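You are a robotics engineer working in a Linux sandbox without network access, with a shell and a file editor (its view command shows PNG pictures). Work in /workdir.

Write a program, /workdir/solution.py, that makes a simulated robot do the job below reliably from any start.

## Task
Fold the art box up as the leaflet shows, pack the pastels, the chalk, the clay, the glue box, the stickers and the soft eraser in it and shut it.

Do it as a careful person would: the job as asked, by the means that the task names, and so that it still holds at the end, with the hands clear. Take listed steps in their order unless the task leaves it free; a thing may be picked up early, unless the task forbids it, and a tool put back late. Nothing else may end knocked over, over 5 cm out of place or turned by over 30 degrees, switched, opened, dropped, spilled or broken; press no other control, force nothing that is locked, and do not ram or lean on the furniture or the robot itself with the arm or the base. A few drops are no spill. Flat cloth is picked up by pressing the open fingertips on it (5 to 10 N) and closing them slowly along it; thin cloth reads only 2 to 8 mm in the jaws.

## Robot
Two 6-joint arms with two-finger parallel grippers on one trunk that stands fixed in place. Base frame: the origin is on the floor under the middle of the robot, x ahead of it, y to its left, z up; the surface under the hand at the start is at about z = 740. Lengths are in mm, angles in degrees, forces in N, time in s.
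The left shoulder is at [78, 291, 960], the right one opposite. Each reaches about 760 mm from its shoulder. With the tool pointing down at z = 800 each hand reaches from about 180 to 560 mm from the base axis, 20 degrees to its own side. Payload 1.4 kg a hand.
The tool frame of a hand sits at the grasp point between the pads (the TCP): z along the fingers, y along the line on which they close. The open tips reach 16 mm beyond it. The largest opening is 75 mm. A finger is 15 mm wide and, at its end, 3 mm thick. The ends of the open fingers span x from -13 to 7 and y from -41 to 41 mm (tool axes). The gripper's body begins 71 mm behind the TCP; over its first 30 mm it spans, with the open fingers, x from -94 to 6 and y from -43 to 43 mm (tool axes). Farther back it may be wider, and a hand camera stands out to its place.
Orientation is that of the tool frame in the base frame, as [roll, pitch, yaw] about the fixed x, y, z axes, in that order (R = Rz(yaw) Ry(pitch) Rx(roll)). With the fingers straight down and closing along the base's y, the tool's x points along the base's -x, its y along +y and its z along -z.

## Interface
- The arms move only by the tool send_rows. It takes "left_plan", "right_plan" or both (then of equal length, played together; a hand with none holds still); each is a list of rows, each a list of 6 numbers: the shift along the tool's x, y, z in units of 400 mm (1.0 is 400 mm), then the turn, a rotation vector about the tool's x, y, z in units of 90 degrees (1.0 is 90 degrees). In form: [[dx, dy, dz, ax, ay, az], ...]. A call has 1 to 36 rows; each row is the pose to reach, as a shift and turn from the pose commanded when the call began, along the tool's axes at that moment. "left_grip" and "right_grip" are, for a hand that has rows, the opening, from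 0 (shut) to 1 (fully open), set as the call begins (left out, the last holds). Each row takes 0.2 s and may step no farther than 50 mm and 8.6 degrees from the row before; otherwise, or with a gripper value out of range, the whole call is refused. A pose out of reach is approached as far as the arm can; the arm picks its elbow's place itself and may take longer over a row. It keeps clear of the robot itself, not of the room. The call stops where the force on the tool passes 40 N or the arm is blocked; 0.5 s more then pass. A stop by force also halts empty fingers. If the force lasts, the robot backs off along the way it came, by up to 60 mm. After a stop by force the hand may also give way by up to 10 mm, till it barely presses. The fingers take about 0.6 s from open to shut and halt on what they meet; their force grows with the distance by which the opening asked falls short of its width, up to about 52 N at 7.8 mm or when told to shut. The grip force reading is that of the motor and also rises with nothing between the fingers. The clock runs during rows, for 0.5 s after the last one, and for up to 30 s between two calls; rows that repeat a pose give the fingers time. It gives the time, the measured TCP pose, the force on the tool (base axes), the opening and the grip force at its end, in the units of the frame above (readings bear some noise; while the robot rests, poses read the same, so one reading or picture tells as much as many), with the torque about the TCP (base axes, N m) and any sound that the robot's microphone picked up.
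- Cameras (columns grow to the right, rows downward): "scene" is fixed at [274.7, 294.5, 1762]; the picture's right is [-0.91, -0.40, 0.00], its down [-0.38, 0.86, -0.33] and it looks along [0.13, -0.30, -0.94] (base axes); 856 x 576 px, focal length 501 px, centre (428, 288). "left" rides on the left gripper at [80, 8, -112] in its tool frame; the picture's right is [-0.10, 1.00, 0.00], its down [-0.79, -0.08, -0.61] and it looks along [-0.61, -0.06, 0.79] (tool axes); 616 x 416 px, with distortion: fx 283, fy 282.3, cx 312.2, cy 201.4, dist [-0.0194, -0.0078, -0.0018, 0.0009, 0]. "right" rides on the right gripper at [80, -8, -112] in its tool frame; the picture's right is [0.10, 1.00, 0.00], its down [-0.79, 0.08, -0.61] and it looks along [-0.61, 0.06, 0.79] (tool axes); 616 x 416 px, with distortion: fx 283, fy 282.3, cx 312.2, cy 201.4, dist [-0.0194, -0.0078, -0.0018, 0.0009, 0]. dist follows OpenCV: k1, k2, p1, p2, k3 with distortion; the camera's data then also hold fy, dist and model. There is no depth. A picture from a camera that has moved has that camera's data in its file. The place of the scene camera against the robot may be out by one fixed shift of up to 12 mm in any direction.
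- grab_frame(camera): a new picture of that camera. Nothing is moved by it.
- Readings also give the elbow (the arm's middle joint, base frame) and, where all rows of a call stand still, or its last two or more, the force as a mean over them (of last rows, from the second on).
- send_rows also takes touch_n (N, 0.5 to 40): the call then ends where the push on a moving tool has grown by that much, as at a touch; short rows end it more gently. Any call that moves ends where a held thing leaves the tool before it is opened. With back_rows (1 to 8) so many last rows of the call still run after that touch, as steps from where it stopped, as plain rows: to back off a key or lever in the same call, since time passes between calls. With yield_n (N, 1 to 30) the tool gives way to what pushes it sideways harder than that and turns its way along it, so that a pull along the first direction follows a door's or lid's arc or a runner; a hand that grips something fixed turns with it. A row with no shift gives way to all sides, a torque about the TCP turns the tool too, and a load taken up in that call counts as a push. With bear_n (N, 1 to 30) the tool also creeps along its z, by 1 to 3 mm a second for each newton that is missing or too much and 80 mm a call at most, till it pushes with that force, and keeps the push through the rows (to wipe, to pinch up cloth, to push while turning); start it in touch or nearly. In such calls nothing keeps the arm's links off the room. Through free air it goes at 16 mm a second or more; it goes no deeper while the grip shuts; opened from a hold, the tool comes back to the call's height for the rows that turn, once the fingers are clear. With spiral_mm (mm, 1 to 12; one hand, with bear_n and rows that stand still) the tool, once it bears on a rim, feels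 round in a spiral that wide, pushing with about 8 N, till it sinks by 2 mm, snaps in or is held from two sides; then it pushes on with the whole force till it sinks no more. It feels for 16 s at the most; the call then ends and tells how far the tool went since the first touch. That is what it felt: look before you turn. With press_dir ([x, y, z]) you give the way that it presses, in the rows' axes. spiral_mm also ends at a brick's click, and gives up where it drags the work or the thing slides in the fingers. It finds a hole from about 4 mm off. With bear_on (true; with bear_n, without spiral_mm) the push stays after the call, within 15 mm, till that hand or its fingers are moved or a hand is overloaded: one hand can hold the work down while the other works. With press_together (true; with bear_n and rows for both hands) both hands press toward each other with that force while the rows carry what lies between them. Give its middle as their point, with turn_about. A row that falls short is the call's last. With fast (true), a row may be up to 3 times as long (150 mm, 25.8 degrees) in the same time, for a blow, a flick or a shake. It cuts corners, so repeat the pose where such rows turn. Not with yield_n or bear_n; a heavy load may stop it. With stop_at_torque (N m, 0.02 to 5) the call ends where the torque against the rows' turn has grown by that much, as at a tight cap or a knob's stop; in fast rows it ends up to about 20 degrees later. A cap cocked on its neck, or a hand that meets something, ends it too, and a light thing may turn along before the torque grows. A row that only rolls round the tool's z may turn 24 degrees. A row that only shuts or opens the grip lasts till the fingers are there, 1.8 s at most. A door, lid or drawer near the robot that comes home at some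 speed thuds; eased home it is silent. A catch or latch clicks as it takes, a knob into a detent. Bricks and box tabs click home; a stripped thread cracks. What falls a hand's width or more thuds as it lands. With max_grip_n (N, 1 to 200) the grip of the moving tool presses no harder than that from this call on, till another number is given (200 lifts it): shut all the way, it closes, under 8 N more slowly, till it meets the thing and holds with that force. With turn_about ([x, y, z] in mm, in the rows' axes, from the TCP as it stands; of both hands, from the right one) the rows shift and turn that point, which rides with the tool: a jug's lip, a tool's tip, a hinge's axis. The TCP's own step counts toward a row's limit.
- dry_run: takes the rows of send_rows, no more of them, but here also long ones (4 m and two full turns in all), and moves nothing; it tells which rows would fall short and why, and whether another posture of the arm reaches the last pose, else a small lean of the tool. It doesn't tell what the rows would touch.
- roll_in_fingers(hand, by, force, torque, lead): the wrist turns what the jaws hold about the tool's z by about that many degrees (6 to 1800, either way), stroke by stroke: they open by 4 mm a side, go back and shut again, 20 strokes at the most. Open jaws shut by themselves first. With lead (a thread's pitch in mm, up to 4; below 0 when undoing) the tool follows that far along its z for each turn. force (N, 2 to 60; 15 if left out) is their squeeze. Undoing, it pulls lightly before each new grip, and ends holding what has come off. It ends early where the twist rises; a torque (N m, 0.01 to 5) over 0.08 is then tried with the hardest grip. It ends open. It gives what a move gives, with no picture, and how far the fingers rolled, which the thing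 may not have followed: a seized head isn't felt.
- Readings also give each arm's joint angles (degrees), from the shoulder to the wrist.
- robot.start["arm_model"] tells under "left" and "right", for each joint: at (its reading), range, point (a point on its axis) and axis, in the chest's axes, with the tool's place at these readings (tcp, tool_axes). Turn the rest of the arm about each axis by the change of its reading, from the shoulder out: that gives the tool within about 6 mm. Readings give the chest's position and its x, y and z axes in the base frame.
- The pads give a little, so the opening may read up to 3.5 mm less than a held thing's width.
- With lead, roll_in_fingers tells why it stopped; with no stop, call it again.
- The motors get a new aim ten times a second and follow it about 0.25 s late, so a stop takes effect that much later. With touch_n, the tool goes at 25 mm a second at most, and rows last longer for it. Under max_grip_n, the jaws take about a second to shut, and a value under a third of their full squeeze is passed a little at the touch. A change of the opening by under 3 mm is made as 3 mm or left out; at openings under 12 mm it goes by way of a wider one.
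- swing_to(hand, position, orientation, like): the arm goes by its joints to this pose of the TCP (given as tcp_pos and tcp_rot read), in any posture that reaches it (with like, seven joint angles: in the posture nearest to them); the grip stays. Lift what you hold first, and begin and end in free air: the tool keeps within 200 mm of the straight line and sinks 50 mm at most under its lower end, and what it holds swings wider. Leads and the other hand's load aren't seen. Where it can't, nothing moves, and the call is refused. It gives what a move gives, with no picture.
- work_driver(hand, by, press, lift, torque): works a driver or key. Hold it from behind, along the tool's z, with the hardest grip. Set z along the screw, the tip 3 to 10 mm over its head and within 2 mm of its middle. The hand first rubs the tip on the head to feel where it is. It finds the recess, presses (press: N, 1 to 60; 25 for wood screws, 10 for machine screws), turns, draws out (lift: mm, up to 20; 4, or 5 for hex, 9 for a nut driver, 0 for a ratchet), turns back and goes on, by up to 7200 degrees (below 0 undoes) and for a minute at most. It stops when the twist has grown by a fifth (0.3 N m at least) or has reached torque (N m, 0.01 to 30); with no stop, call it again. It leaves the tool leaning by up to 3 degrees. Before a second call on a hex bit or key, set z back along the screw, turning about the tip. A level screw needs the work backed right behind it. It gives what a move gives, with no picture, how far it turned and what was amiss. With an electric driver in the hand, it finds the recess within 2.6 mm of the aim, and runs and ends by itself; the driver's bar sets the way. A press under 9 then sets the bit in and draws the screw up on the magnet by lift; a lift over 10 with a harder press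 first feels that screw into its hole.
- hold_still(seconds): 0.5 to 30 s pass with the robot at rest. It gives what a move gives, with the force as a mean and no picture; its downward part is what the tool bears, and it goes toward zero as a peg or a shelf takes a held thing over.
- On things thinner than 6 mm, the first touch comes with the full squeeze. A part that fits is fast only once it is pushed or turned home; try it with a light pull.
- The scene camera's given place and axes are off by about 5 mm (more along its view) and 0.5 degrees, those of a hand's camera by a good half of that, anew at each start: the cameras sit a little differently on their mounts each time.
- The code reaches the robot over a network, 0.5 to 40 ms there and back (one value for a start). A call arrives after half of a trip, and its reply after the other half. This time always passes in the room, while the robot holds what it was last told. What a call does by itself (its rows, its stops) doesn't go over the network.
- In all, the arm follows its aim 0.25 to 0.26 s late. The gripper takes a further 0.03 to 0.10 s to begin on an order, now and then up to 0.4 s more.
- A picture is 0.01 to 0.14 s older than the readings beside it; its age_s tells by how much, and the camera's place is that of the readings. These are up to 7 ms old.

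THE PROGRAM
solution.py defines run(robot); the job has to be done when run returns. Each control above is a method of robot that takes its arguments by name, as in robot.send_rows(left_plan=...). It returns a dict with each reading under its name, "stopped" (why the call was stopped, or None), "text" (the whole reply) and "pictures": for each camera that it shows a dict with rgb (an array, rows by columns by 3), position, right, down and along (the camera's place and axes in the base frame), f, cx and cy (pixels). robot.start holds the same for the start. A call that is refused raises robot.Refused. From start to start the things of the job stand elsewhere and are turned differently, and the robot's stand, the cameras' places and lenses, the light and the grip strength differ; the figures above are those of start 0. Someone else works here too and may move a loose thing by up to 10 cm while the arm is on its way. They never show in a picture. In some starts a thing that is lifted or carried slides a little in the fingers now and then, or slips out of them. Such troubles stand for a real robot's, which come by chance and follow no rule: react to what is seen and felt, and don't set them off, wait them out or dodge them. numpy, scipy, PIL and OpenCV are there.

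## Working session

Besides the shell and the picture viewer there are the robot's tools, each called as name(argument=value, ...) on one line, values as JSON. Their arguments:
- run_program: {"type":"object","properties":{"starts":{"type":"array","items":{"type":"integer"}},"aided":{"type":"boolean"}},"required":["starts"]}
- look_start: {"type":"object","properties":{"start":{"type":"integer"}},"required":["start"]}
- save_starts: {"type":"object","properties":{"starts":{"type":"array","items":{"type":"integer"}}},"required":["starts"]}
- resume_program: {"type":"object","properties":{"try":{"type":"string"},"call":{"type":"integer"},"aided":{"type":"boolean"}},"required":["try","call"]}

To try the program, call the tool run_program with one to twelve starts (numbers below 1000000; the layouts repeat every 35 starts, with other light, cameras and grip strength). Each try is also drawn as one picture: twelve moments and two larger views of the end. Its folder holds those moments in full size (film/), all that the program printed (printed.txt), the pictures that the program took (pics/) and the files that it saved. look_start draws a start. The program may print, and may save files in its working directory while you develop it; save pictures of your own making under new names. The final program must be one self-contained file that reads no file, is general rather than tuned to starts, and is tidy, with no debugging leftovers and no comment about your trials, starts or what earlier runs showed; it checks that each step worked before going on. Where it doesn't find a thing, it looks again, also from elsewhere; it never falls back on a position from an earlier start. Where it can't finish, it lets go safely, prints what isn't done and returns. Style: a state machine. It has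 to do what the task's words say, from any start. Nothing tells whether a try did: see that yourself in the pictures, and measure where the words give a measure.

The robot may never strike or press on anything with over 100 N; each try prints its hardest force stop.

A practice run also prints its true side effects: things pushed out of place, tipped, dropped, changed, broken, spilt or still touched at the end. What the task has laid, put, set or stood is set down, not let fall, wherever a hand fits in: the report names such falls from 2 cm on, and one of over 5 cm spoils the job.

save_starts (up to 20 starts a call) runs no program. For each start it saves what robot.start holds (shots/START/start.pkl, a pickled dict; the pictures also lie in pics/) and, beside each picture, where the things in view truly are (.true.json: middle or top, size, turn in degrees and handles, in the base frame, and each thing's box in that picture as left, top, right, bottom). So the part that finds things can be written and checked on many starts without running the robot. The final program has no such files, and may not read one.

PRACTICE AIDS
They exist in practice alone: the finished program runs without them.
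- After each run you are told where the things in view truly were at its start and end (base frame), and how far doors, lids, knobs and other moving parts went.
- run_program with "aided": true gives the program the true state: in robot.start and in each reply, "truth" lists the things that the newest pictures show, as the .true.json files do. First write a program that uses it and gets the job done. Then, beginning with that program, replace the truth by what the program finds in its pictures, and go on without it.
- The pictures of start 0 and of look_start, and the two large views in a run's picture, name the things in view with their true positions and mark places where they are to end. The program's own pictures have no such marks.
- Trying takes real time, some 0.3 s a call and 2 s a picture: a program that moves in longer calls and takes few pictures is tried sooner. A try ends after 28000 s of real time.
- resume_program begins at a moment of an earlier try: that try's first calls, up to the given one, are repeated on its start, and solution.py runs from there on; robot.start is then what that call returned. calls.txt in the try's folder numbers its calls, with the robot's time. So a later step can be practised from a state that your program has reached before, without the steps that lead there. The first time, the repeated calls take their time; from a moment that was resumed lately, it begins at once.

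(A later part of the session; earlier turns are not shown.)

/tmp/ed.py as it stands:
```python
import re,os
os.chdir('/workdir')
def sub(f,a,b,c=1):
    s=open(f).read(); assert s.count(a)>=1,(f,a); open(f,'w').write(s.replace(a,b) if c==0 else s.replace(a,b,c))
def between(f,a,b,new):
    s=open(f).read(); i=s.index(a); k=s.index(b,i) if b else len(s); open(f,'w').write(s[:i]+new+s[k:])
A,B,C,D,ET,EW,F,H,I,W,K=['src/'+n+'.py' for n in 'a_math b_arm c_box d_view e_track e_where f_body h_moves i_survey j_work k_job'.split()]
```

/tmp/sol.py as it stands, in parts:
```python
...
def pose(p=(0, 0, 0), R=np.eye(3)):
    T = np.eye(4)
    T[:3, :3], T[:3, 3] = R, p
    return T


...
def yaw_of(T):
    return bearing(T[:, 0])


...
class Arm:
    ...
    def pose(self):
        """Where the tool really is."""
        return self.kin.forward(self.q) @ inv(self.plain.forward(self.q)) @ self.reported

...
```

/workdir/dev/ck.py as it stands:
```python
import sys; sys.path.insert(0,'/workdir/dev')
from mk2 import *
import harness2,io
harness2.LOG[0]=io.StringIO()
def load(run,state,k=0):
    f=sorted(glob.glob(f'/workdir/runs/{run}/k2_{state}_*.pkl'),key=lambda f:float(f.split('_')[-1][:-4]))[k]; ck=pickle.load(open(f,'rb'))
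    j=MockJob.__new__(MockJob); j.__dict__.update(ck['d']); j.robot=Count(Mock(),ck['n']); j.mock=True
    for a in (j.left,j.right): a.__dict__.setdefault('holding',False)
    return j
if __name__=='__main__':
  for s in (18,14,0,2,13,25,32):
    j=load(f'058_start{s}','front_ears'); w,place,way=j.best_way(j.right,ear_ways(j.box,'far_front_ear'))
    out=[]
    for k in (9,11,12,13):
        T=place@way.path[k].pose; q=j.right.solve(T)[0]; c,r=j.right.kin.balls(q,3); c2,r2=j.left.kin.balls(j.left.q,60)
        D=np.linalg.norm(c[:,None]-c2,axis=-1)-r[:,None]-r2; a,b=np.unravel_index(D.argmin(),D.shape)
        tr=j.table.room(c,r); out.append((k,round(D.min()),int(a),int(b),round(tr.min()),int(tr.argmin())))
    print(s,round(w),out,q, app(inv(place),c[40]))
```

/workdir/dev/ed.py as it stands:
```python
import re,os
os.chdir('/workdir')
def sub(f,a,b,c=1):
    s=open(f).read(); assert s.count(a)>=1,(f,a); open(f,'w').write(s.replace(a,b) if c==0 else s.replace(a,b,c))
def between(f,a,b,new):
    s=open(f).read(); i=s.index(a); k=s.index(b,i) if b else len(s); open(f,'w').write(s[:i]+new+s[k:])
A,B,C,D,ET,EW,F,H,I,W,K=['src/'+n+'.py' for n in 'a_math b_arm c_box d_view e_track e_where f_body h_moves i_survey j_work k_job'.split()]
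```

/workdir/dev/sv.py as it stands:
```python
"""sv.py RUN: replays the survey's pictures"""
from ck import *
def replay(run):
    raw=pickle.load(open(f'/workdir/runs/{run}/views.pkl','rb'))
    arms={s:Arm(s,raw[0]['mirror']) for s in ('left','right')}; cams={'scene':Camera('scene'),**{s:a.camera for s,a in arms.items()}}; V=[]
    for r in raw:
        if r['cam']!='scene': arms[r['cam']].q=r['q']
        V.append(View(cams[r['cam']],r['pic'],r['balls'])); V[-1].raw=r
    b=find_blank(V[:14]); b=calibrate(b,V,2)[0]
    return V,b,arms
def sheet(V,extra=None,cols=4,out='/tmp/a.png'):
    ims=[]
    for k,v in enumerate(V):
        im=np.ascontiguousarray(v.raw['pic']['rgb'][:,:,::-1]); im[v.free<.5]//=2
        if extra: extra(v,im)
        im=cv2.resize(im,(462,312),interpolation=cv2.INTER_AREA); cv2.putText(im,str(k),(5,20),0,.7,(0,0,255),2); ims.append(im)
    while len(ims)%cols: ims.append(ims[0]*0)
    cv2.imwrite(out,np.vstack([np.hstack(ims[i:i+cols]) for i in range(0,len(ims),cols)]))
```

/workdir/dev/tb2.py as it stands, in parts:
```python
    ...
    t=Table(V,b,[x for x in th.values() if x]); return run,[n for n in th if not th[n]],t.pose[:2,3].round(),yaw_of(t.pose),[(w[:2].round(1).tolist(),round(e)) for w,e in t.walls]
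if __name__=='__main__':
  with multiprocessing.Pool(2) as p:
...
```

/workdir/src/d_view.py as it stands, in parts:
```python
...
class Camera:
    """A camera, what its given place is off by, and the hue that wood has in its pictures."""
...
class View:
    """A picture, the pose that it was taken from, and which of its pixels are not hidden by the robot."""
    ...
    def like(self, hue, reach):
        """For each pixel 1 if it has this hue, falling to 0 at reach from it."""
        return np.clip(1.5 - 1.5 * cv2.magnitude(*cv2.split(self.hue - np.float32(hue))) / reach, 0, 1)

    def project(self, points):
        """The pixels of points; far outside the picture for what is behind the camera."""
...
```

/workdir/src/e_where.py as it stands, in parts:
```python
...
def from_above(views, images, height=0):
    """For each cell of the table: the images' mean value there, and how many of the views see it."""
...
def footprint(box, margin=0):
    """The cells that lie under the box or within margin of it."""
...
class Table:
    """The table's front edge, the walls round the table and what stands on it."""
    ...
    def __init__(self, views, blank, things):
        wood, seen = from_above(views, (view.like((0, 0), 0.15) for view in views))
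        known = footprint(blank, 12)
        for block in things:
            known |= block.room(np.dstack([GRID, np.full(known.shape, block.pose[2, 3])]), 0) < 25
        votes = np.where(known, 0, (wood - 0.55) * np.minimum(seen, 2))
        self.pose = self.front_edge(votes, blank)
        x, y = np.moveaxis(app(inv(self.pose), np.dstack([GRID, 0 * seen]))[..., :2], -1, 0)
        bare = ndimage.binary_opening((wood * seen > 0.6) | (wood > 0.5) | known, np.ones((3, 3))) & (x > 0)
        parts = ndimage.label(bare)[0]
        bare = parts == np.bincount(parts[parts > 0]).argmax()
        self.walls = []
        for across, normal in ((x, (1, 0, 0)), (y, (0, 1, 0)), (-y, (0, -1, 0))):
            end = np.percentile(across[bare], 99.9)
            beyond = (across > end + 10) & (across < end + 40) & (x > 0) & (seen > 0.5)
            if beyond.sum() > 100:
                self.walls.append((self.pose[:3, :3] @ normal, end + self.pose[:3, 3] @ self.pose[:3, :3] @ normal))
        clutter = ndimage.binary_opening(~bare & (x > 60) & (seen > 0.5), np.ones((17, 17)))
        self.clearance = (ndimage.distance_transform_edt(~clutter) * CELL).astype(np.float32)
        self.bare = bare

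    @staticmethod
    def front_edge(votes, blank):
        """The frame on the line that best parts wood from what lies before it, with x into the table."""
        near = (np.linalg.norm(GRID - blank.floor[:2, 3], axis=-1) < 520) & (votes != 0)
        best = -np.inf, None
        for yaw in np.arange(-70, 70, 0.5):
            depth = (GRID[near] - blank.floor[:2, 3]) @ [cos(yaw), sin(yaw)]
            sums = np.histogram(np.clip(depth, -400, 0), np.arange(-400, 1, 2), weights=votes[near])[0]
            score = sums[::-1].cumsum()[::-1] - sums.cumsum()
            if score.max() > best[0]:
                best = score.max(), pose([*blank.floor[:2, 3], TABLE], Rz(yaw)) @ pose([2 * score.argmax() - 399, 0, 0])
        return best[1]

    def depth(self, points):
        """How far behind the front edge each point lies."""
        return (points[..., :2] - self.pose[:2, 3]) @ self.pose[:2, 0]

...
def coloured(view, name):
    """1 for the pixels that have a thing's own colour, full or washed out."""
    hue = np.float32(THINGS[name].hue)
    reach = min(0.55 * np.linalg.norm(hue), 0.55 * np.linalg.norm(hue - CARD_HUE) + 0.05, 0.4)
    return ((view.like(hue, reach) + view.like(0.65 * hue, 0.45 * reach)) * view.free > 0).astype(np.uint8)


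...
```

```bash
cd /workdir; for s in 11 8; do echo "--- $s"; sed -n '/== pack/,$p' runs/062_start$s/log.txt | cut -c1-170 | grep -v -e lifted -e "at .*: . tip" | head -120; done
```

```text
--- 11
== pack at call 288, 570 s, cpu 0.7
SNAP 24 look 0.84 [396. -35.] 10 err [-1.  -0.2  0.3] tilt 0 top=84/80 inner=93/99
  found pastels [383.9 381.1 748.5] err [-1.6 -0.9  0.5] 0 (92, 54, 17) tilt 0
  pick pastels left [2.2 0.8]
  put: l tip [-35.   32.    4.8] err [0.7 1.7 0.4] [ 0.5 -0.3 -0.2] F [ 0.7 -0.6  3.4] w 53.3
  found pastels [357.2  -6.6 751.3] err [ 1.2 -0.7  0.3] 0 (92, 54, 17) tilt 0
  put pastels [4.9 0.4]
== pack at call 311, 602 s, cpu 0.9
SNAP 25 look 0.86 [396. -36.] 10 err [-1.1 -1.   0.5] tilt 0 top=84/80 inner=93/99
  found chalk [525.5 323.6 750.5] err [ 0.3 -1.9  0.5] 0 (85, 36, 21) tilt 0
  pick chalk left [3.7 0.8]
  put: l tip [-33.1  36.6  20.9] err [-0.1  0.9 -0.3] [ 0.3 -0.1 -0.2] F [-2.6  2.6  2.3] w 35.7
  found chalk [355.8  -4.2 770.3] err [-0.3 -1.4  0.3] 1 (85, 36, 21) tilt 0
  put chalk [2.8 0.4]
== pack at call 329, 626 s, cpu 0.7
SNAP 26 look 0.86 [396. -36.] 10 err [-1.3 -1.2  0.5] tilt 0 top=84/80 inner=93/99
  found clay [713.  283.2 749. ] err [-3.   2.3  0. ] 2 (75, 30, 18) tilt 0
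  pick clay left [1.1 1.1]
  put: l tip [-37.9 -32.8  14.6] err [-3.2  2.3  1.8] [ 0.7  0.8 -0.4] F [ 0.5 -0.4  2.4] w 29.4
PRINT pack: the clay is not to be seen
== recover at call 391, 704 s, cpu 3.6
SNAP 27 look 0.87 [396. -36.] 10 err [-1.3 -1.6  0.3] tilt 0 top=84/80 inner=92/99
== pack at call 398, 712 s, cpu 0.3
SNAP 28 look 0.87 [396. -36.] 10 err [-1.1 -1.8  0.3] tilt 0 top=84/80 inner=92/99
  found glue box [ 405.  -424.6  750. ] err [ 6.5 -1.6  0. ] 0 (72, 40, 20) tilt 0
  pick glue box right [3.7 3.5]
  found glue box [ 495.5 -379.5  750. ] err [5.9 1.9 0. ] 0 (72, 40, 20) tilt 0
  pick glue box right [101.2   0.5]
  found glue box [ 494.5 -380.4  750. ] err [4.9 1.  0. ] 0 (72, 40, 20) tilt 0
  pick glue box right [1.3 0.9]
  put: r tip [46.  -2.4  5.2] err [-2.4 -2.5  0.8] [-0.6  0.4  0.1] F [-0.6 -0.1  2.7] w 39.1
  found glue box [443.  -32.3 752.7] err [ 1.  -1.1 -0.3] 0 (72, 40, 20) tilt 0
  put glue box [4.8 1. ]
== pack at call 474, 803 s, cpu 3.5
SNAP 29 look 0.84 [396. -36.] 10 err [-1.1 -1.8  0.3] tilt 0 top=84/80 inner=93/99
  found stickers [ 596.3 -389.9  750. ] err [ 2.7 -1.2  0. ] 0 (50, 50, 20) tilt 0
  pick stickers right [2.6 0.5]
  put: r tip [44.6 -5.6 29.2] err [-1.9 -1.9  2. ] [-0.5  0.4 -0.1] F [0.4 1.3 3. ] w 48.9
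  found stickers [440.5 -35.8 772.7] err [-2.4  0.4 -0.3] 1 (50, 50, 20) tilt 0
  put stickers [4.3 0.3]
== pack at call 537, 883 s, cpu 3.1
SNAP 30 look 0.86 [396. -36.] 10 err [-1.4 -1.5  0.2] tilt 0 top=84/80 inner=92/99
  found soft eraser [ 738.4 -360.1  748. ] err [1.7 0.2 0. ] 2 (60, 26, 16) tilt 0
  pick soft eraser right [1.7 0.5]
  OFF right [21.1  3.1] call 598 [ 44.5  21.6 135.8 -22.5 113.6  27.3] [ 44.2  23.6 136.4 -22.1 112.7  27.5]
  OFF right [28.4  5.2] call 599 [ 44.5  21.2 138.  -26.4 113.7  27.4] [ 44.2  22.  139.2 -23.3 112.7  27.5]
  OFF right [46.5  8. ] call 600 [ 44.6  22.5 137.6 -27.7 113.9  27.2] [ 44.2  26.1 138.4 -24.2 112.2  27.5]
  put: r tip [  2.8 -22.5  39.3] err [17.1 10.2 26.9] [ 2.1 -4.9 -0.2] F [-6.3 -1.8 14.6] w 24.8
  found soft eraser [410.9 -63.3 770. ] err [ 1.1 -1.2 -9. ] -8 (60, 26, 16) tilt 22
  put soft eraser [27.8  2. ]
== pack at call 626, 987 s, cpu 4.2
SNAP 31 look 0.86 [399. -35.] 10 err [-1.2 -1.8  0.6] tilt 0 top=84/80 inner=92/99
PRINT Not done: the box is not shut.
PRINT Not packed: clay.
== None at call 680, 1044 s, cpu 2.7
--- 8
== pack at call 391, 782 s, cpu 0.9
SNAP 33 look 0.84 [374. -35.] 11 err [1.4 0.5 0.5] tilt 0 top=85/88 inner=94/91
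  found pastels [ 650.4 -228.6  748.5] err [-0.2  1.9  0.5] 2 (92, 54, 17) tilt 0
  pick pastels right [0.3 0.9]
  put: r tip [-39.3  25.9   6.1] err [-4.4 -4.1 -2.2] [-0.4  1.3  0.3] F [0.3 1.3 1.1] w 53.6
  found pastels [335.7 -26.7 748.5] err [ 1.5 -8.6 -2.5] 26 (92, 54, 17) tilt 0
  put pastels [14.7 24.4]
== pack at call 437, 833 s, cpu 1.7
SNAP 34 look 0.85 [374. -35.] 10 err [1.9 1.2 0.3] tilt 0 top=84/88 flap=79/76
  found chalk [ 376.4 -311.1  750.5] err [2.7 1.9 0.5] 1 (85, 36, 21) tilt 0
  pick chalk right [2.  0.4]
  put: r tip [-35.2  15.3  20.9] err [0.5 0.1 2.2] [0.5 0.  0.2] F [-1.2 -1.   2.1] w 35.6
  found chalk [338.4 -26.5 767.5] err [ 2.2  0.6 -2.5] 0 (85, 36, 21) tilt 0
  put chalk [2.7 0.5]
== pack at call 459, 859 s, cpu 0.9
SNAP 35 look 0.85 [373. -36.] 10 err [ 0.8 -0.1 -0.1] tilt 0 top=84/88 flap=79/76
  found clay [ 475.5 -399.4  749. ] err [3.6 3.5 0. ] -1 (75, 30, 18) tilt 0
  pick clay right [3.3 0.7]
  put: r tip [ 50.3 -29.3   2.2] err [-0.7 -0.1 -2.2] [0.3 0.9 0. ] F [-0.9 -0.5  0.5] w 29.4
  found clay [425.2 -51.1 751.8] err [ 0.   7.9 -0.2] 1 (75, 30, 18) tilt 0
  put clay [6.  0.9]
== pack at call 479, 884 s, cpu 0.9
SNAP 36 look 0.81 [374. -35.] 10 err [2.4 0.8 0. ] tilt 0 top=84/88 flap=79/76
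  found glue box [651.6 434.9 750. ] err [-0.7  3.4  0. ] 2 (72, 40, 20) tilt 0
  pick glue box left [2.6 8.3]
  found glue box [652.  433.9 750. ] err [-0.2  2.4  0. ] 2 (72, 40, 20) tilt 0
  pick glue box left [1.1 0.1]
  put: l tip [ 45.5 -22.2  31.3] err [-2.6  3.5  4.8] [0.4 0.3 0.1] F [-1.1  1.6  3.6] w 39.1
  found glue box [423.5 -47.3 770.8] err [ 1.3 -0.4 -0.2] -2 (72, 40, 20) tilt 0
  put glue box [4.2 1.6]
== pack at call 503, 918 s, cpu 1.0
SNAP 37 look 0.82 [372. -35.] 10 err [ 0.2  0.5 -0. ] tilt 0 top=84/88
  found stickers [510.2 398.1 750. ] err [-0.1  0.8  0. ] -1 (50, 50, 20) tilt 0
  pick stickers left [1.1 0.3]
  OFF left [18.9  1.8] call 543 [ 40.4  55.6  70.3  53.4  89.4 -38.5] [ 40.4  57.9  70.5  52.8  89.  -38.7]
  put: l tip [51.4 57.3 16.1] err [ 2.  -3.8 11.7] [-1.  -0.8  0.1] F [ 1.  -1.5  5.9] w 49.0
  found stickers [407.4  23.  752.8] err [-3.6 -8.1 -0.2] -12 (50, 50, 20) tilt 0
  put stickers [10.1 15.8]
== pack at call 546, 965 s, cpu 2.3
SNAP 38 look 0.79 [373. -35.] 10 err [0.8 0.5 0.2] tilt 0 fbe=92/85 top=84/88
  found soft eraser [469.1  96.3 748. ] err [ 57.   83.2 -33. ] 79 (60, 26, 16) tilt 19
  pick soft eraser left [384.3  23.7]
  found soft eraser [469.   96.2 748. ] err [ 57.   83.2 -33. ] 79 (60, 26, 16) tilt 19
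  pick soft eraser left [0. 0.]
  found soft eraser [469.   96.2 748. ] err [ 57.   83.2 -33. ] 79 (60, 26, 16) tilt 19
  pick soft eraser left [0. 0.]
  found soft eraser [469.   96.2 748. ] err [ 57.   83.2 -33. ] 79 (60, 26, 16) tilt 19
  pick soft eraser left [0. 0.]
  found soft eraser [469.   96.2 748. ] err [ 57.   83.2 -33. ] 79 (60, 26, 16) tilt 19
  pick soft eraser left [0. 0.]
  found soft eraser [469.1  96.3 748. ] err [ 57.   83.2 -33. ] 79 (60, 26, 16) tilt 19
  pick soft eraser left [0.  0.1]
  found soft eraser [469.   96.2 748. ] err [ 57.   83.2 -33. ] 79 (60, 26, 16) tilt 19
  pick soft eraser left [0.  0.1]
PRINT pack: the soft eraser does not come into the hand
== recover at call 628, 1071 s, cpu 3.0
SNAP 39 look 0.80 [372. -35.] 10 err [-0.   0.6  0. ] tilt 0 fbe=91/85 top=83/88 flap=79/76
== pack at call 633, 1079 s, cpu 0.3
SNAP 40 look 0.80 [372. -35.] 10 err [0.1 0.5 0. ] tilt 0 top=83/88 flap=80/76
  found soft eraser [469.1  96.3 748. ] err [ 57.   83.2 -33. ] 79 (60, 26, 16) tilt 19
  pick soft eraser left [0.  0.1]
  found soft eraser [469.   96.2 748. ] err [ 57.   83.2 -33. ] 79 (60, 26, 16) tilt 19
  pick soft eraser left [0.  0.1]
  found soft eraser [469.   96.2 748. ] err [ 56.9  83.2 -33. ] 79 (60, 26, 16) tilt 19
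  pick soft eraser left [0. 0.]
  found soft eraser [469.   96.2 748. ] err [ 56.9  83.2 -33. ] 79 (60, 26, 16) tilt 19
  pick soft eraser left [0. 0.]
  found soft eraser [469.   96.2 748. ] err [ 57.   83.2 -33. ] 79 (60, 26, 16) tilt 19
  pick soft eraser left [0. 0.]
  found soft eraser [469.   96.2 748. ] err [ 57.   83.2 -33. ] 79 (60, 26, 16) tilt 19
  pick soft eraser left [0. 0.]
  found soft eraser [469.   96.2 748. ] err [ 57.   83.2 -33. ] 79 (60, 26, 16) tilt 19
  pick soft eraser left [0. 0.]
PRINT pack: the soft eraser does not come into the hand
== recover at call 697, 1166 s, cpu 2.1
SNAP 41 look 0.81 [372. -36.] 10 err [-0.2  0.1  0. ] tilt 0 top=83/88 flap=80/76
== pack at call 702, 1174 s, cpu 0.3
```

```bash
cd /workdir/dev; grep -n "np.clip(depth" ../src/e_where.py; mkdir -p /tmp/sv; cat > tb3.py <<'EOF'
"""caches replayed surveys: /tmp/sv/RUN.pkl holds the votes for the table's edge"""
from sv import *
import multiprocessing
def one(run):
    if os.path.exists(f'/tmp/sv/{run}.pkl'): return
    V,b,arms=replay(run)
    wood,seen=from_above(V,(v.like((0,0),.15) for v in V))
    pickle.dump(dict(wood=wood,seen=seen,box=b,poses=[v.pose for v in V],woods=[v.camera.wood for v in V]),open(f'/tmp/sv/{run}.pkl','wb'))
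if __name__=='__main__':
  with multiprocessing.Pool(2) as p: p.map(one,sys.argv[1:],1)
EOF
(python3 tb3.py $(cd ../runs; ls -d 058* 060* 062*) > /tmp/tb3.log 2>&1 &) ; ls ../runs/062_start11 ../runs/062_start8 | grep thing | tr '\n' ' '; ls /tmp/fake | wc -l
```

```text
122:            sums = np.histogram(np.clip(depth, -400, 0), np.arange(-400, 1, 2), weights=votes[near])[0]
thing_300.pkl thing_313.pkl thing_319.pkl thing_331.pkl thing_337.pkl thing_452.pkl thing_460.pkl thing_463.pkl thing_476.pkl thing_527.pkl thing_539.pkl thing_590.pkl thing_629.pkl thing_077.pkl thing_095.pkl thing_403.pkl thing_440.pkl thing_447.pkl thing_461.pkl thing_467.pkl thing_481.pkl thing_488.pkl thing_491.pkl thing_505.pkl thing_534.pkl thing_548.pkl thing_578.pkl thing_582.pkl thing_590.pkl thing_598.pkl thing_606.pkl thing_614.pkl thing_623.pkl thing_642.pkl thing_651.pkl thing_659.pkl thing_668.pkl thing_676.pkl thing_684.pkl thing_692.pkl 36
```

View /workdir/runs/062_start11/film.png

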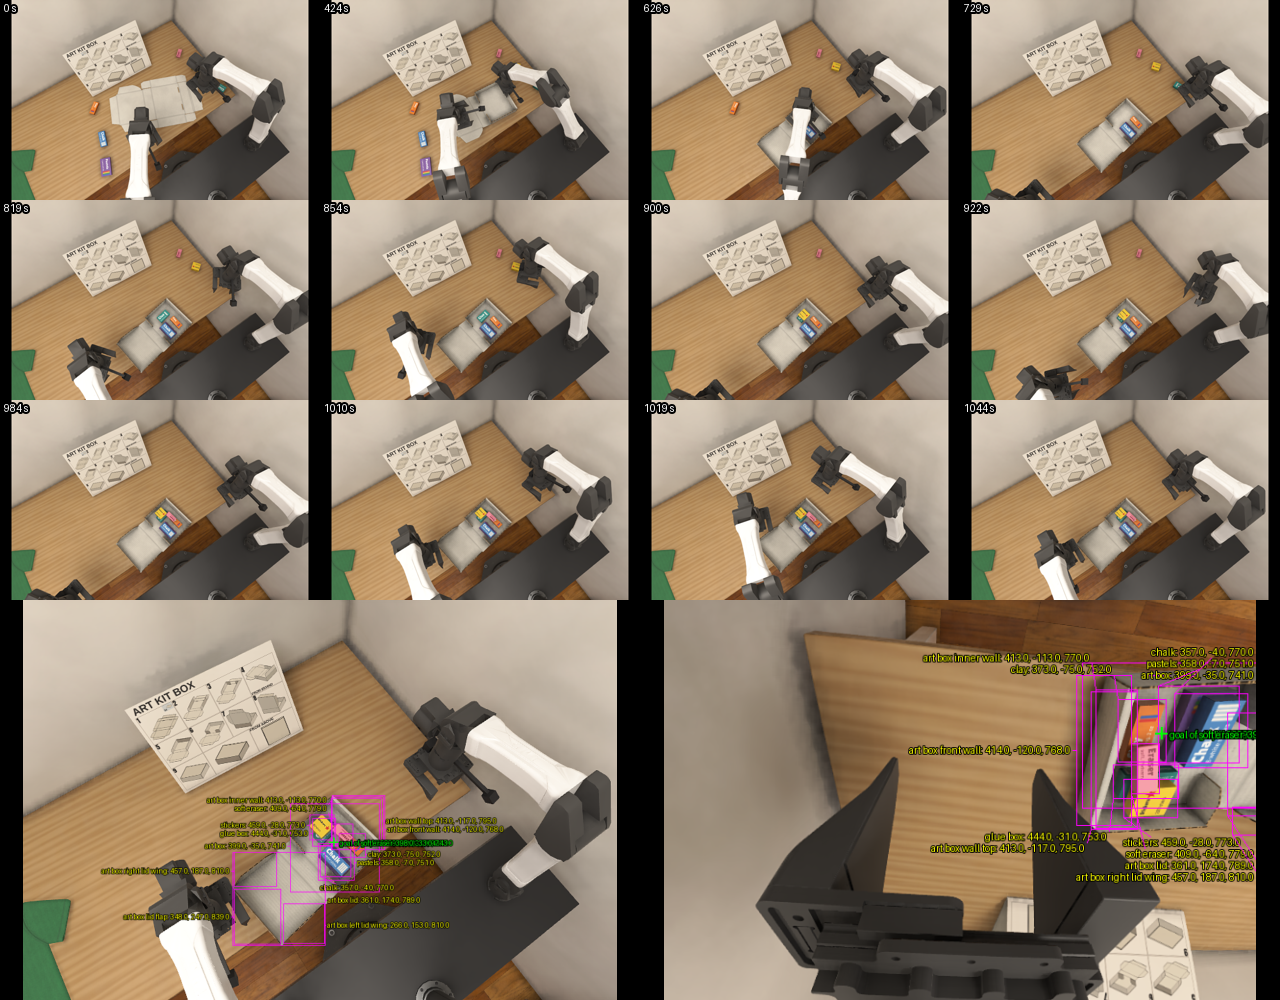

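```bash
cd /workdir; ls runs/062_start11/pics | grep png | sed -n '100,150p' | tr '\n' ' '; sed -n '335,350p' runs/062_start11/calls.txt | cut -c1-100
cat > dev/th.py <<'EOF'
"""th.py RUN/thing_N ...: the pictures of a search for a thing, with its colour mask"""
from ck import *
def views(f):
    d=pickle.load(open(f'/workdir/runs/{f}.pkl','rb')); V=[]
    arms={s:Arm(s,d['raw'][0]['mirror']) for s in ('left','right')}; cams={'scene':Camera('scene'),**{s:a.camera for s,a in arms.items()}}
    for r,T,w in zip(d['raw'],d['poses'],d['wood']):
        if r['cam']!='scene': arms[r['cam']].q=r['q']
        cams[r['cam']].wood=w; v=View(cams[r['cam']],r['pic'],r['balls']); v.pose=T; v.raw=r; V.append(v)
    return d,V
def crop(v,im,p,half=130,size=400):
    u=v.project(p); k=v.focal[0]/np.linalg.norm(p-v.pose[:3,3])*half*2/size
    return cv2.warpAffine(im,np.array([[1/k,0,size/2-u[0]/k],[0,1/k,size/2-u[1]/k]]),(size,size),flags=cv2.INTER_CUBIC)
if __name__=='__main__':
    rows=[]
    for f in sys.argv[1:]:
        d,V=views(f); t={t['name']:t for v in V for t in v.raw['truth']}[d['name']]; row=[]; print(f,d['name'],len(V),t)
        for v in V[:2]:
            im=np.ascontiguousarray(v.raw['pic']['rgb'][:,:,::-1]); m=coloured(v,d['name']); im2=im//3; im2[m>0]=255; im2[v.free<.5]//=2
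            row+=[crop(v,i,np.array(t['centre'])) for i in (im,im2)]
        rows.append(np.hstack(row))
    cv2.imwrite('/tmp/a.png',np.vstack(rows))
EOF
cd dev; python3 th.py 062_start8/thing_440 062_start8/thing_481 062_start8/thing_548
```

```text
324_scene.png 325_left.png 326_right.png 329_left.png 330_scene.png 342_left.png 343_scene.png 344_scene.png 345_left.png 346_right.png 348_left.png 349_scene.png 360_left.png 361_scene.png 362_scene.png 363_left.png 364_right.png 366_left.png 367_scene.png 379_left.png 380_scene.png 383_left.png 384_right.png 385_scene.png 388_left.png 389_right.png 392_left.png 393_right.png 394_scene.png 397_left.png 398_right.png 399_scene.png 402_left.png 403_right.png 404_scene.png 407_left.png 408_right.png 409_scene.png 412_left.png 413_right.png 414_scene.png 417_left.png 418_right.png 419_scene.png 422_left.png 423_right.png 424_scene.png 429_scene.png 430_left.png 431_right.png 432_scene.png 335 629.3 s send_rows
336 629.3 s grab_frame
337 629.4 s grab_frame
338 631.4 s send_rows
339 632.9 s send_rows
340 633.9 s send_rows
341 637.6 s send_rows
342 639.2 s send_rows
343 646.4 s send_rows
344 648.4 s send_rows
345 650.3 s send_rows
346 651.9 s send_rows
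347 653.8 s send_rows
348 654.8 s send_rows
349 654.9 s grab_frame
350 654.9 s grab_frame
062_start8/thing_440 pastels 2 {'name': 'pastels', 'centre': [334.0, -15.0, 751.0], 'size': [92.0, 54.0, 17.0], 'yaw': -171.0, 'tilt': 0, 'foot_top_z': [743.0, 760.0]}
062_start8/thing_481 clay 2 {'name': 'clay', 'centre': [425.0, -56.0, 752.0], 'size': [75.0, 30.0, 18.0], 'yaw': -80.0, 'tilt': 0, 'foot_top_z': [743.0, 761.0]}
062_start8/thing_548 stickers 2 {'name': 'stickers', 'centre': [411.0, 34.0, 753.0], 'size': [50.0, 50.0, 20.0], 'yaw': -174.0, 'tilt': 0, 'foot_top_z': [743.0, 763.0]}
```

View /tmp/a.png

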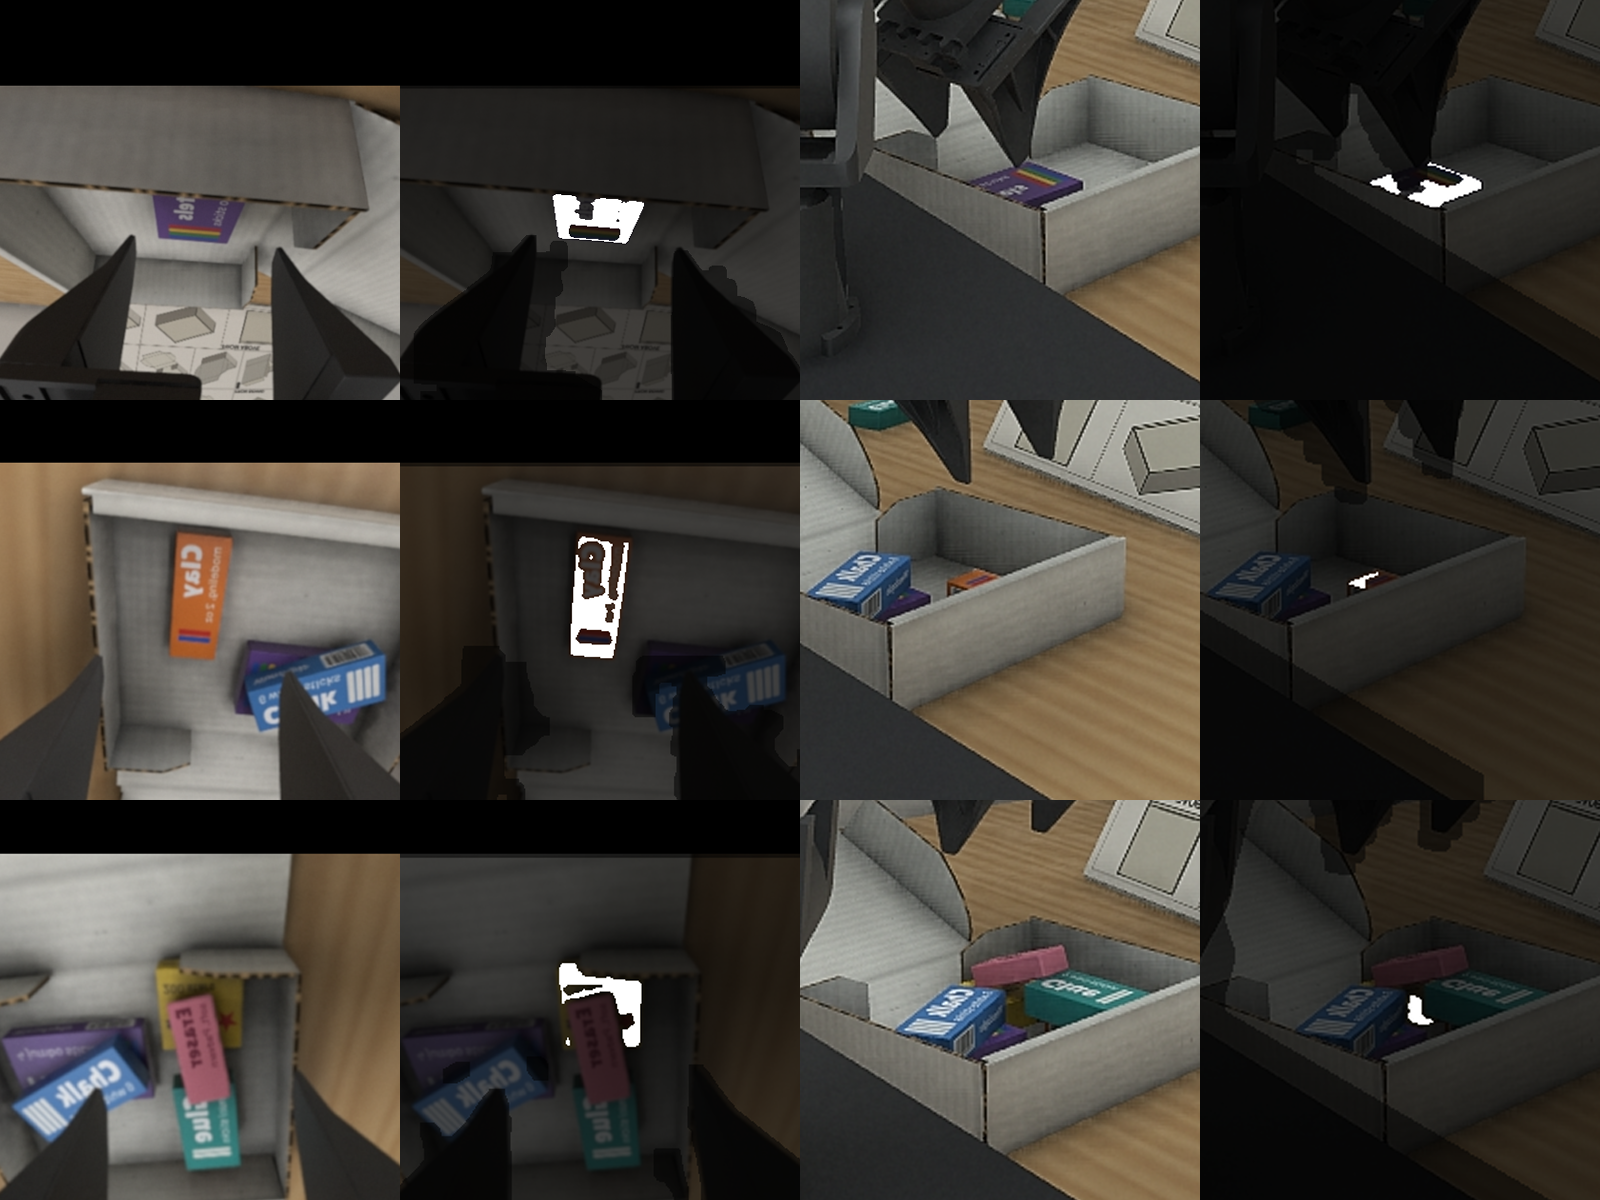

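```bash
cd /workdir; sed -n '1,/== hook_side/p' runs/062_start8/log.txt | cut -c1-170; grep -n -e PRINT -e "^== " runs/062_start8/log.txt | cut -c1-90 | sed -n 1,45p; cd dev; python3 th.py 062_start8/thing_077 062_start8/thing_095 062_start8/thing_505 062_start8/thing_534
```

```text
== survey at call 23, 22 s, cpu 18.6
blank [409.6  87.4] 28.0 err [-0.4 -2.6] 0.0 offsets [-0.2  0.2  0.3 -0.8  0.1 -1.1 -0.6 -3.6 -0.2  0.   0. ] [-1.3  0.  -0.  -4.9 -3.8 -1.4  0.8  3.7 -0.6  0.   0.2]
things [('past', (1, 0, 1, 17)), ('glue', (-1, -2, 10, 20)), ('stic', (-2, -1, -1, 20)), ('chal', (1, -1, 2, 21)), ('clay', (1, 0, -2, 18)), ('soft', (-1, -3, 3, 16))]
table [206.6  87.4] 0.0 [(array([0., 1., 0.]), np.float64(572.0))]
== plan_work at call 74, 116 s, cpu 23.6
work 7.0 [385. -50.] -20 ['soft eraser'] 0
  found soft eraser [572.8 310.9 748. ] err [0.3 0.5 0. ] 2 (60, 26, 16) tilt 0
  pick soft eraser left [1.7 1. ]
  at soft eraser: l tip [247.5 120.6   1.7] err [-0.8 -2.5 -1.4] [ 0.1  0.  -0.1] F [ 0.9 -1.1  0.7] w 52.1
  lifted: l tip [247.4 121.4  36.6] err [-1.7  0.8 -6.5] [ 0.5  0.6 -0.1] F [ 0.3  0.3 -1.5] w 25.1
   >> ['stopped in row 11 (right hand): the held thing left the tool; the commanded pose is now the measured one']
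PRINT plan_work: an arm was stopped in row 11 (right hand): the held thing left the tool; the commanded pose is now the measured one
== recover at call 83, 140 s, cpu 1.5
SNAP 0 look 0.92 [410.  88.] 28 err [ 0.3  0.1 -0.1] tilt 0 
  found soft eraser [570.4 467.  748. ] err [ 43.1  71.7 -20. ] 10 (60, 26, 16) tilt 0
== plan_work at call 89, 148 s, cpu 0.4
PRINT plan_work: there is no room to fold the box
== recover at call 89, 148 s, cpu 46.3
SNAP 1 look 0.92 [410.  87.] 28 err [ 0.2 -0.  -0.1] tilt 0 
== plan_work at call 98, 181 s, cpu 0.2
PRINT plan_work: there is no room to fold the box
== recover at call 98, 181 s, cpu 50.6
SNAP 2 look 0.92 [410.  87.] 28 err [ 0.2 -0.1 -0.1] tilt 0 
== plan_work at call 104, 215 s, cpu 0.2
PRINT plan_work: there is no room to fold the box
== recover at call 104, 215 s, cpu 50.3
SNAP 3 look 0.92 [410.  87.] 28 err [ 0.1 -0.1 -0.1] tilt 0 
== plan_work at call 110, 248 s, cpu 0.2
work 11.0 [385. -50.] -20 [] 0
== drag_blank at call 110, 248 s, cpu 1.0
SNAP 4 look 0.92 [410.  87.] 28 err [ 0.1 -0.1 -0.1] tilt 0 
drag 9 2 [391. -19.] -9
  poked: l tip [  1.4 229.5   3.1] err [ 1.4 -0.5  1.7] [ 0.  -0.3 -0. ] F [-0.1  0.9 11.2] w 0.0
  poked: r tip [  -7.  -116.4    2.3] err [-7.  -1.4 -0.4] [-0.1  1.6  0.2] F [-1.  -0.4  8.2] w 0.0
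  drawn: l tip [81.6 57.4  2. ] err [-1.6  5.7  0.5] [1.  0.3 0. ] F [-1.9  4.3  8.7] w 0.0
  drawn: r tip [-161.8 -188.2    1.8] err [ 5.4 -2.6 -0.9] [-0.5 -0.8  0.1] F [ 3.7 -0.4  5.7] w 0.0
SNAP 5 look 0.94 [407. -26.] -6 err [0.9 0.9 0.1] tilt 0 
== drag_blank at call 124, 270 s, cpu 0.6
SNAP 6 look 0.95 [405. -26.] -6 err [-0.8  0.5  0.2] tilt 0 
drag 9 2 [385. -50.] -20
  poked: l tip [ -1.2 280.6   2.4] err [-1.2  0.6  1. ] [-0.1  0.   0.1] F [-1.1  0.3 11. ] w 0.0
  poked: r tip [  -1.1 -117.     0.7] err [-1.1 -2.  -0.7] [ 0.1  0.6 -0.1] F [-2.9 -1.7 10.2] w 0.0
  drawn: l tip [ 56.6 239.7   1.4] err [-7.1  5.2 -0. ] [0.9 1.4 0.3] F [-6.6  3.3 10.6] w 0.0
  drawn: r tip [ -45.6 -139.8    1.4] err [12.3  1.6  0. ] [ 0.5 -1.5 -0.2] F [ 5.   0.8 11.2] w 0.0
SNAP 7 look 0.96 [394. -51.] -18 err [0.7 0.5 0.1] tilt 0 
== drag_blank at call 141, 293 s, cpu 0.7
SNAP 8 look 0.95 [392. -51.] -18 err [-0.8 -0.5  0.1] tilt 0 
== hook_side at call 146, 297 s, cpu 0.2
1:== survey at call 23, 22 s, cpu 18.6
5:== plan_work at call 74, 116 s, cpu 23.6
12:PRINT plan_work: an arm was stopped in row 11 (right hand): the held thing left the too
13:== recover at call 83, 140 s, cpu 1.5
16:== plan_work at call 89, 148 s, cpu 0.4
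17:PRINT plan_work: there is no room to fold the box
18:== recover at call 89, 148 s, cpu 46.3
20:== plan_work at call 98, 181 s, cpu 0.2
21:PRINT plan_work: there is no room to fold the box
22:== recover at call 98, 181 s, cpu 50.6
24:== plan_work at call 104, 215 s, cpu 0.2
25:PRINT plan_work: there is no room to fold the box
26:== recover at call 104, 215 s, cpu 50.3
28:== plan_work at call 110, 248 s, cpu 0.2
30:== drag_blank at call 110, 248 s, cpu 1.0
38:== drag_blank at call 124, 270 s, cpu 0.6
46:== drag_blank at call 141, 293 s, cpu 0.7
48:== hook_side at call 146, 297 s, cpu 0.2
54:== carry_blank at call 162, 333 s, cpu 0.2
58:== raise_sides at call 170, 349 s, cpu 0.4
64:== raise_sides at call 182, 386 s, cpu 0.5
67:== raise_sides at call 190, 405 s, cpu 0.4
68:== front_ears at call 190, 405 s, cpu 0.0
74:== front_ears at call 203, 430 s, cpu 0.5
80:== front_ears at call 215, 448 s, cpu 0.5
86:== front_ears at call 228, 478 s, cpu 0.5
87:== raise_front at call 228, 478 s, cpu 0.0
90:== roll_front at call 238, 498 s, cpu 0.4
91:== lock_front at call 247, 512 s, cpu 0.1
95:== back_ears at call 254, 526 s, cpu 0.1
103:== back_ears at call 264, 545 s, cpu 0.5
111:== back_ears at call 278, 567 s, cpu 0.8
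112:== raise_lid at call 278, 567 s, cpu 0.0
120:== fold_wings at call 299, 599 s, cpu 1.6
127:== fold_wings at call 316, 630 s, cpu 7.2
134:== fold_wings at call 334, 679 s, cpu 18.1
141:== fold_wings at call 351, 708 s, cpu 6.2
148:== fold_wings at call 369, 747 s, cpu 9.8
149:== fold_flap at call 369, 747 s, cpu 0.0
156:== set_box at call 386, 777 s, cpu 6.1
159:== pack at call 391, 782 s, cpu 0.9
168:== pack at call 437, 833 s, cpu 1.7
177:== pack at call 459, 859 s, cpu 0.9
186:== pack at call 479, 884 s, cpu 0.9
197:== pack at call 503, 918 s, cpu 1.0
062_start8/thing_077 soft eraser 2 {'name': 'soft eraser', 'centre': [573.0, 313.0, 748.0], 'size': [60.0, 26.0, 16.0], 'yaw': -151.0, 'tilt': 0, 'foot_top_z': [740.0, 756.0]}
062_start8/thing_095 soft eraser 3 {'name': 'soft eraser', 'centre': [528.0, 398.0, 768.0], 'size': [60.0, 26.0, 16.0], 'yaw': -161.0, 'tilt': 0, 'foot_top_z': [760.0, 776.0]}
062_start8/thing_505 glue box 2 {'name': 'glue box', 'centre': [422.0, -44.0, 771.0], 'size': [72.0, 40.0, 20.0], 'yaw': 101.0, 'tilt': 0, 'foot_top_z': [761.0, 781.0]}
062_start8/thing_534 stickers 2 {'name': 'stickers', 'centre': [511.0, 400.0, 750.0], 'size': [50.0, 50.0, 20.0], 'yaw': -81.0, 'tilt': 0, 'foot_top_z': [740.0, 760.0]}
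```

View /tmp/a.png

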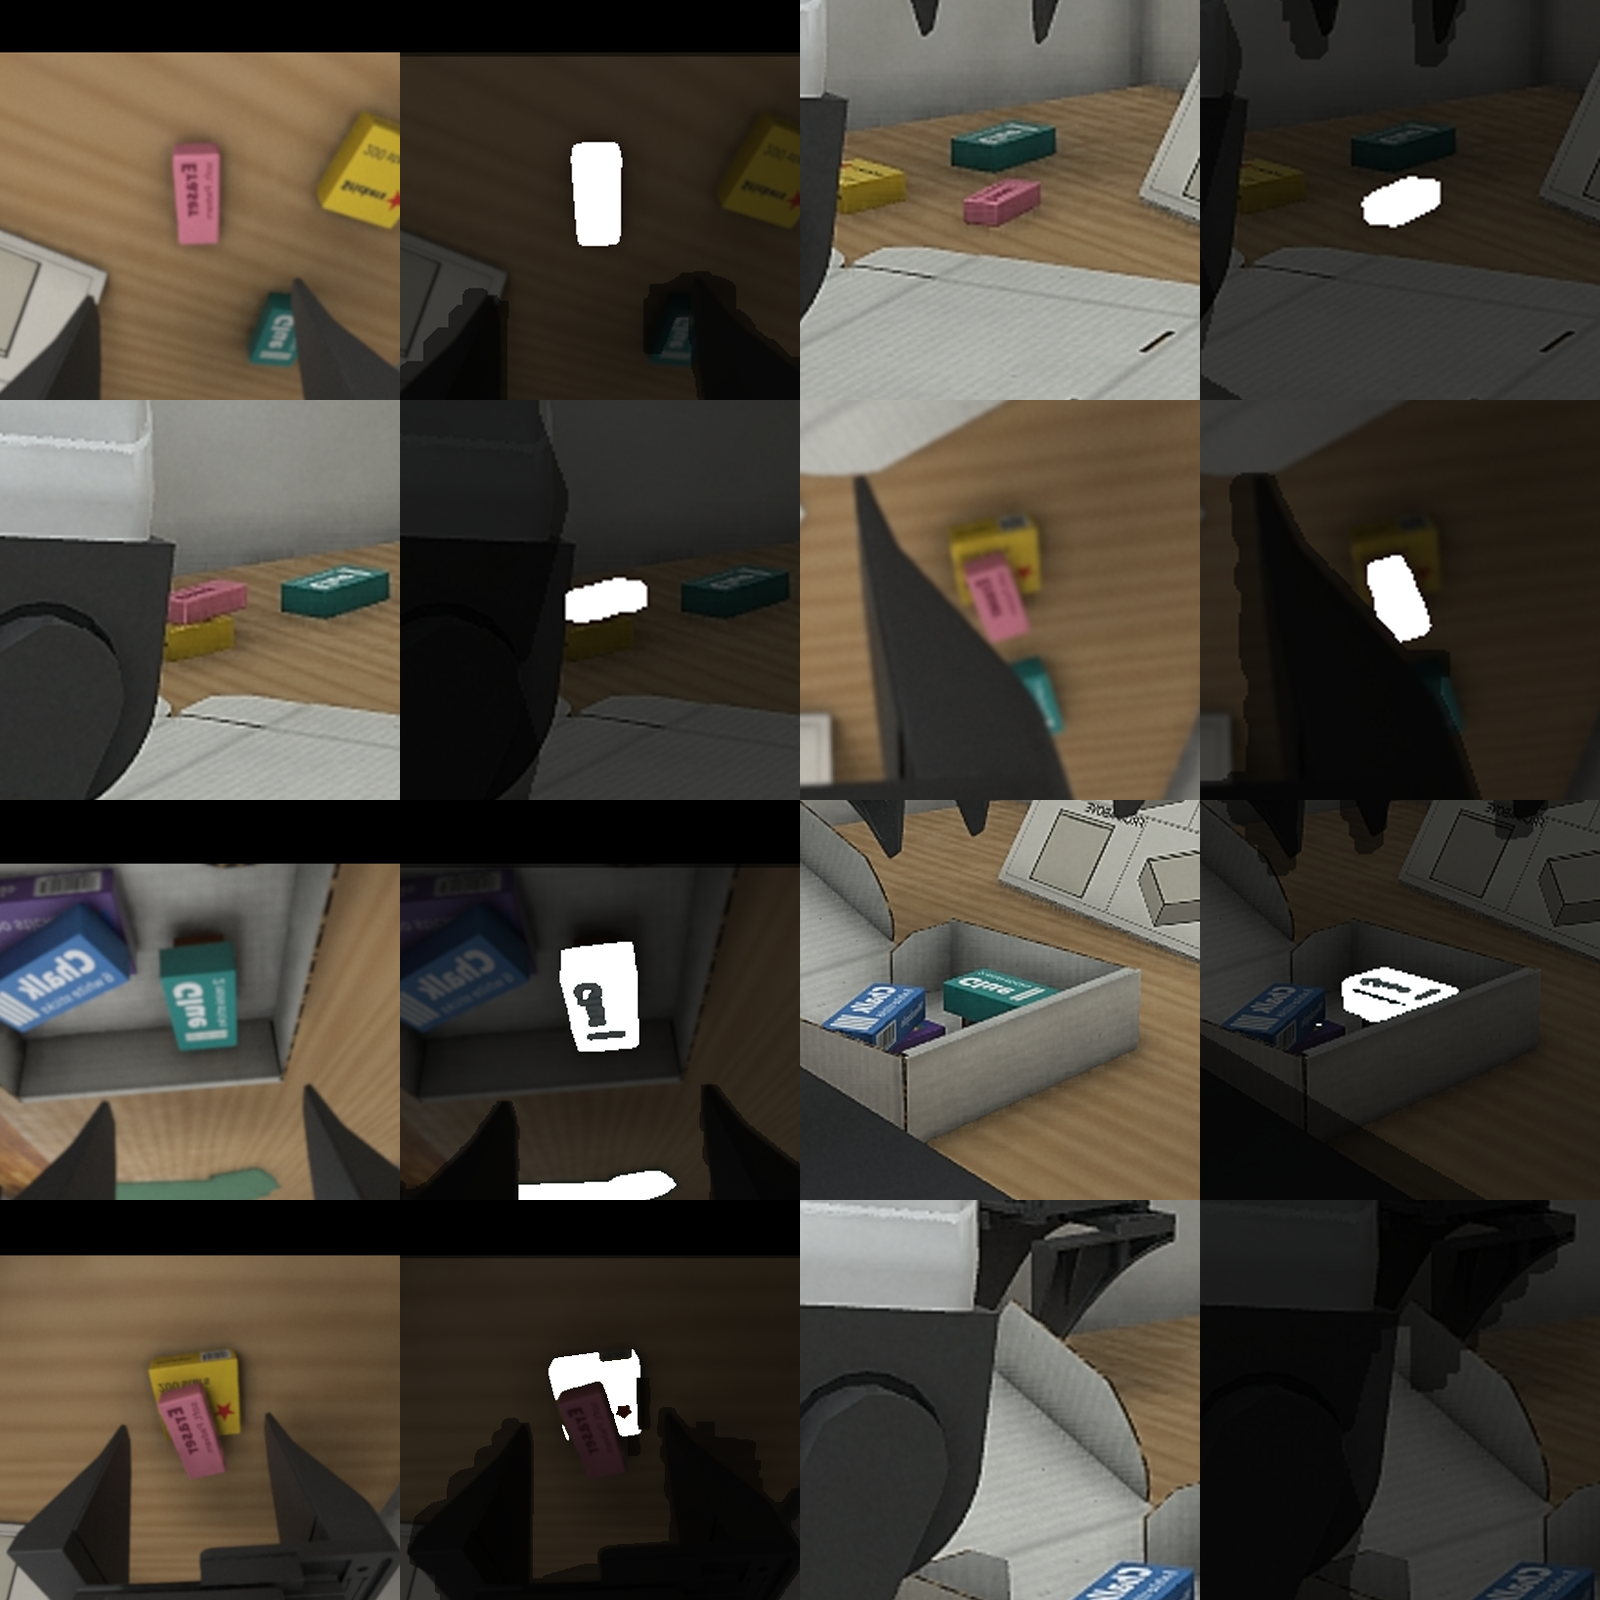

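```bash
cd /workdir/dev; cat /tmp/tb3.log; ls /tmp/sv | wc -l; cat > /tmp/e.py <<'EOF'
import sys; sys.path.insert(0,'/workdir/dev')
from ed import *
sub(EW,"votes = np.where(known, 0, (wood - 0.55) * np.minimum(seen, 2))","votes = np.where(known, 0, (wood - 0.45) * np.minimum(seen, 1))")
between(EW,"    def front_edge(votes, blank):","    def depth(self, points):",'''    def front_edge(votes, blank):
        """The frame, with x into the table, on the line that has the most wood just behind it and the least just before it."""
        near, best = (np.linalg.norm(GRID - blank.floor[:2, 3], axis=-1) < 600) & (votes != 0), (-np.inf, None)
        for yaw in np.arange(-50, 50, 0.5):
            depth = (GRID[near] - blank.floor[:2, 3]) @ [cos(yaw), sin(yaw)]
            sums = np.histogram(depth, np.arange(-400, 1, 2), weights=votes[near])[0]
            score = np.correlate(sums, np.repeat([-1, 1], 20), 'same')
            if score.max() > best[0]:
                best = score.max(), pose([*blank.floor[:2, 3], TABLE], Rz(yaw)) @ pose([2 * score.argmax() - 400, 0, 0])
        return best[1]

''')
EOF
python3 /tmp/e.py; cat > /tmp/t.py <<'EOF'
import sys; sys.path.insert(0,'/workdir/dev')
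from ck import *
for f in sorted(glob.glob('/tmp/sv/*.pkl')):
    d=pickle.load(open(f,'rb')); votes=np.where(footprint(d['box'],12),0,(d['wood']-.45)*np.minimum(d['seen'],1)); T=Table.front_edge(votes,d['box'])
    print(f[8:-4],round(T[0,3]),yaw_of(T),end=' | ')
EOF
python3 /tmp/t.py; echo; python3 fake.py 4 7 33
```

```text
16
058_start0 304 0.0 | 058_start13 300 0.0 | 058_start14 250 0.0 | 058_start18 254 0.5 | 058_start2 253 0.0 | 058_start22 205 0.0 | 058_start25 253 0.0 | 058_start3 205 0.0 | 058_start30 253 0.0 | 058_start32 254 0.0 | 058_start5 204 0.0 | 058_start6 206 0.0 | 060_start0 304 0.5 | 060_start10 204 0.0 | 060_start3 205 0.0 | 060_start33 254 0.0 | 
4 [] [ 420. -366.] -38 [ 245. -191.] -45 [([0.7, -0.7], 990), ([-0.7, -0.7], 362)]
7 [] [ 358. -341.] -66 [ 225. -211.] -44 [([0.7, -0.7], 978), ([-0.7, -0.7], 385)]
33 [] [ 446. -127.] 5 [255.   0.] 0 [([0.0, 1.0], 716), ([0.0, -1.0], 572)]
```

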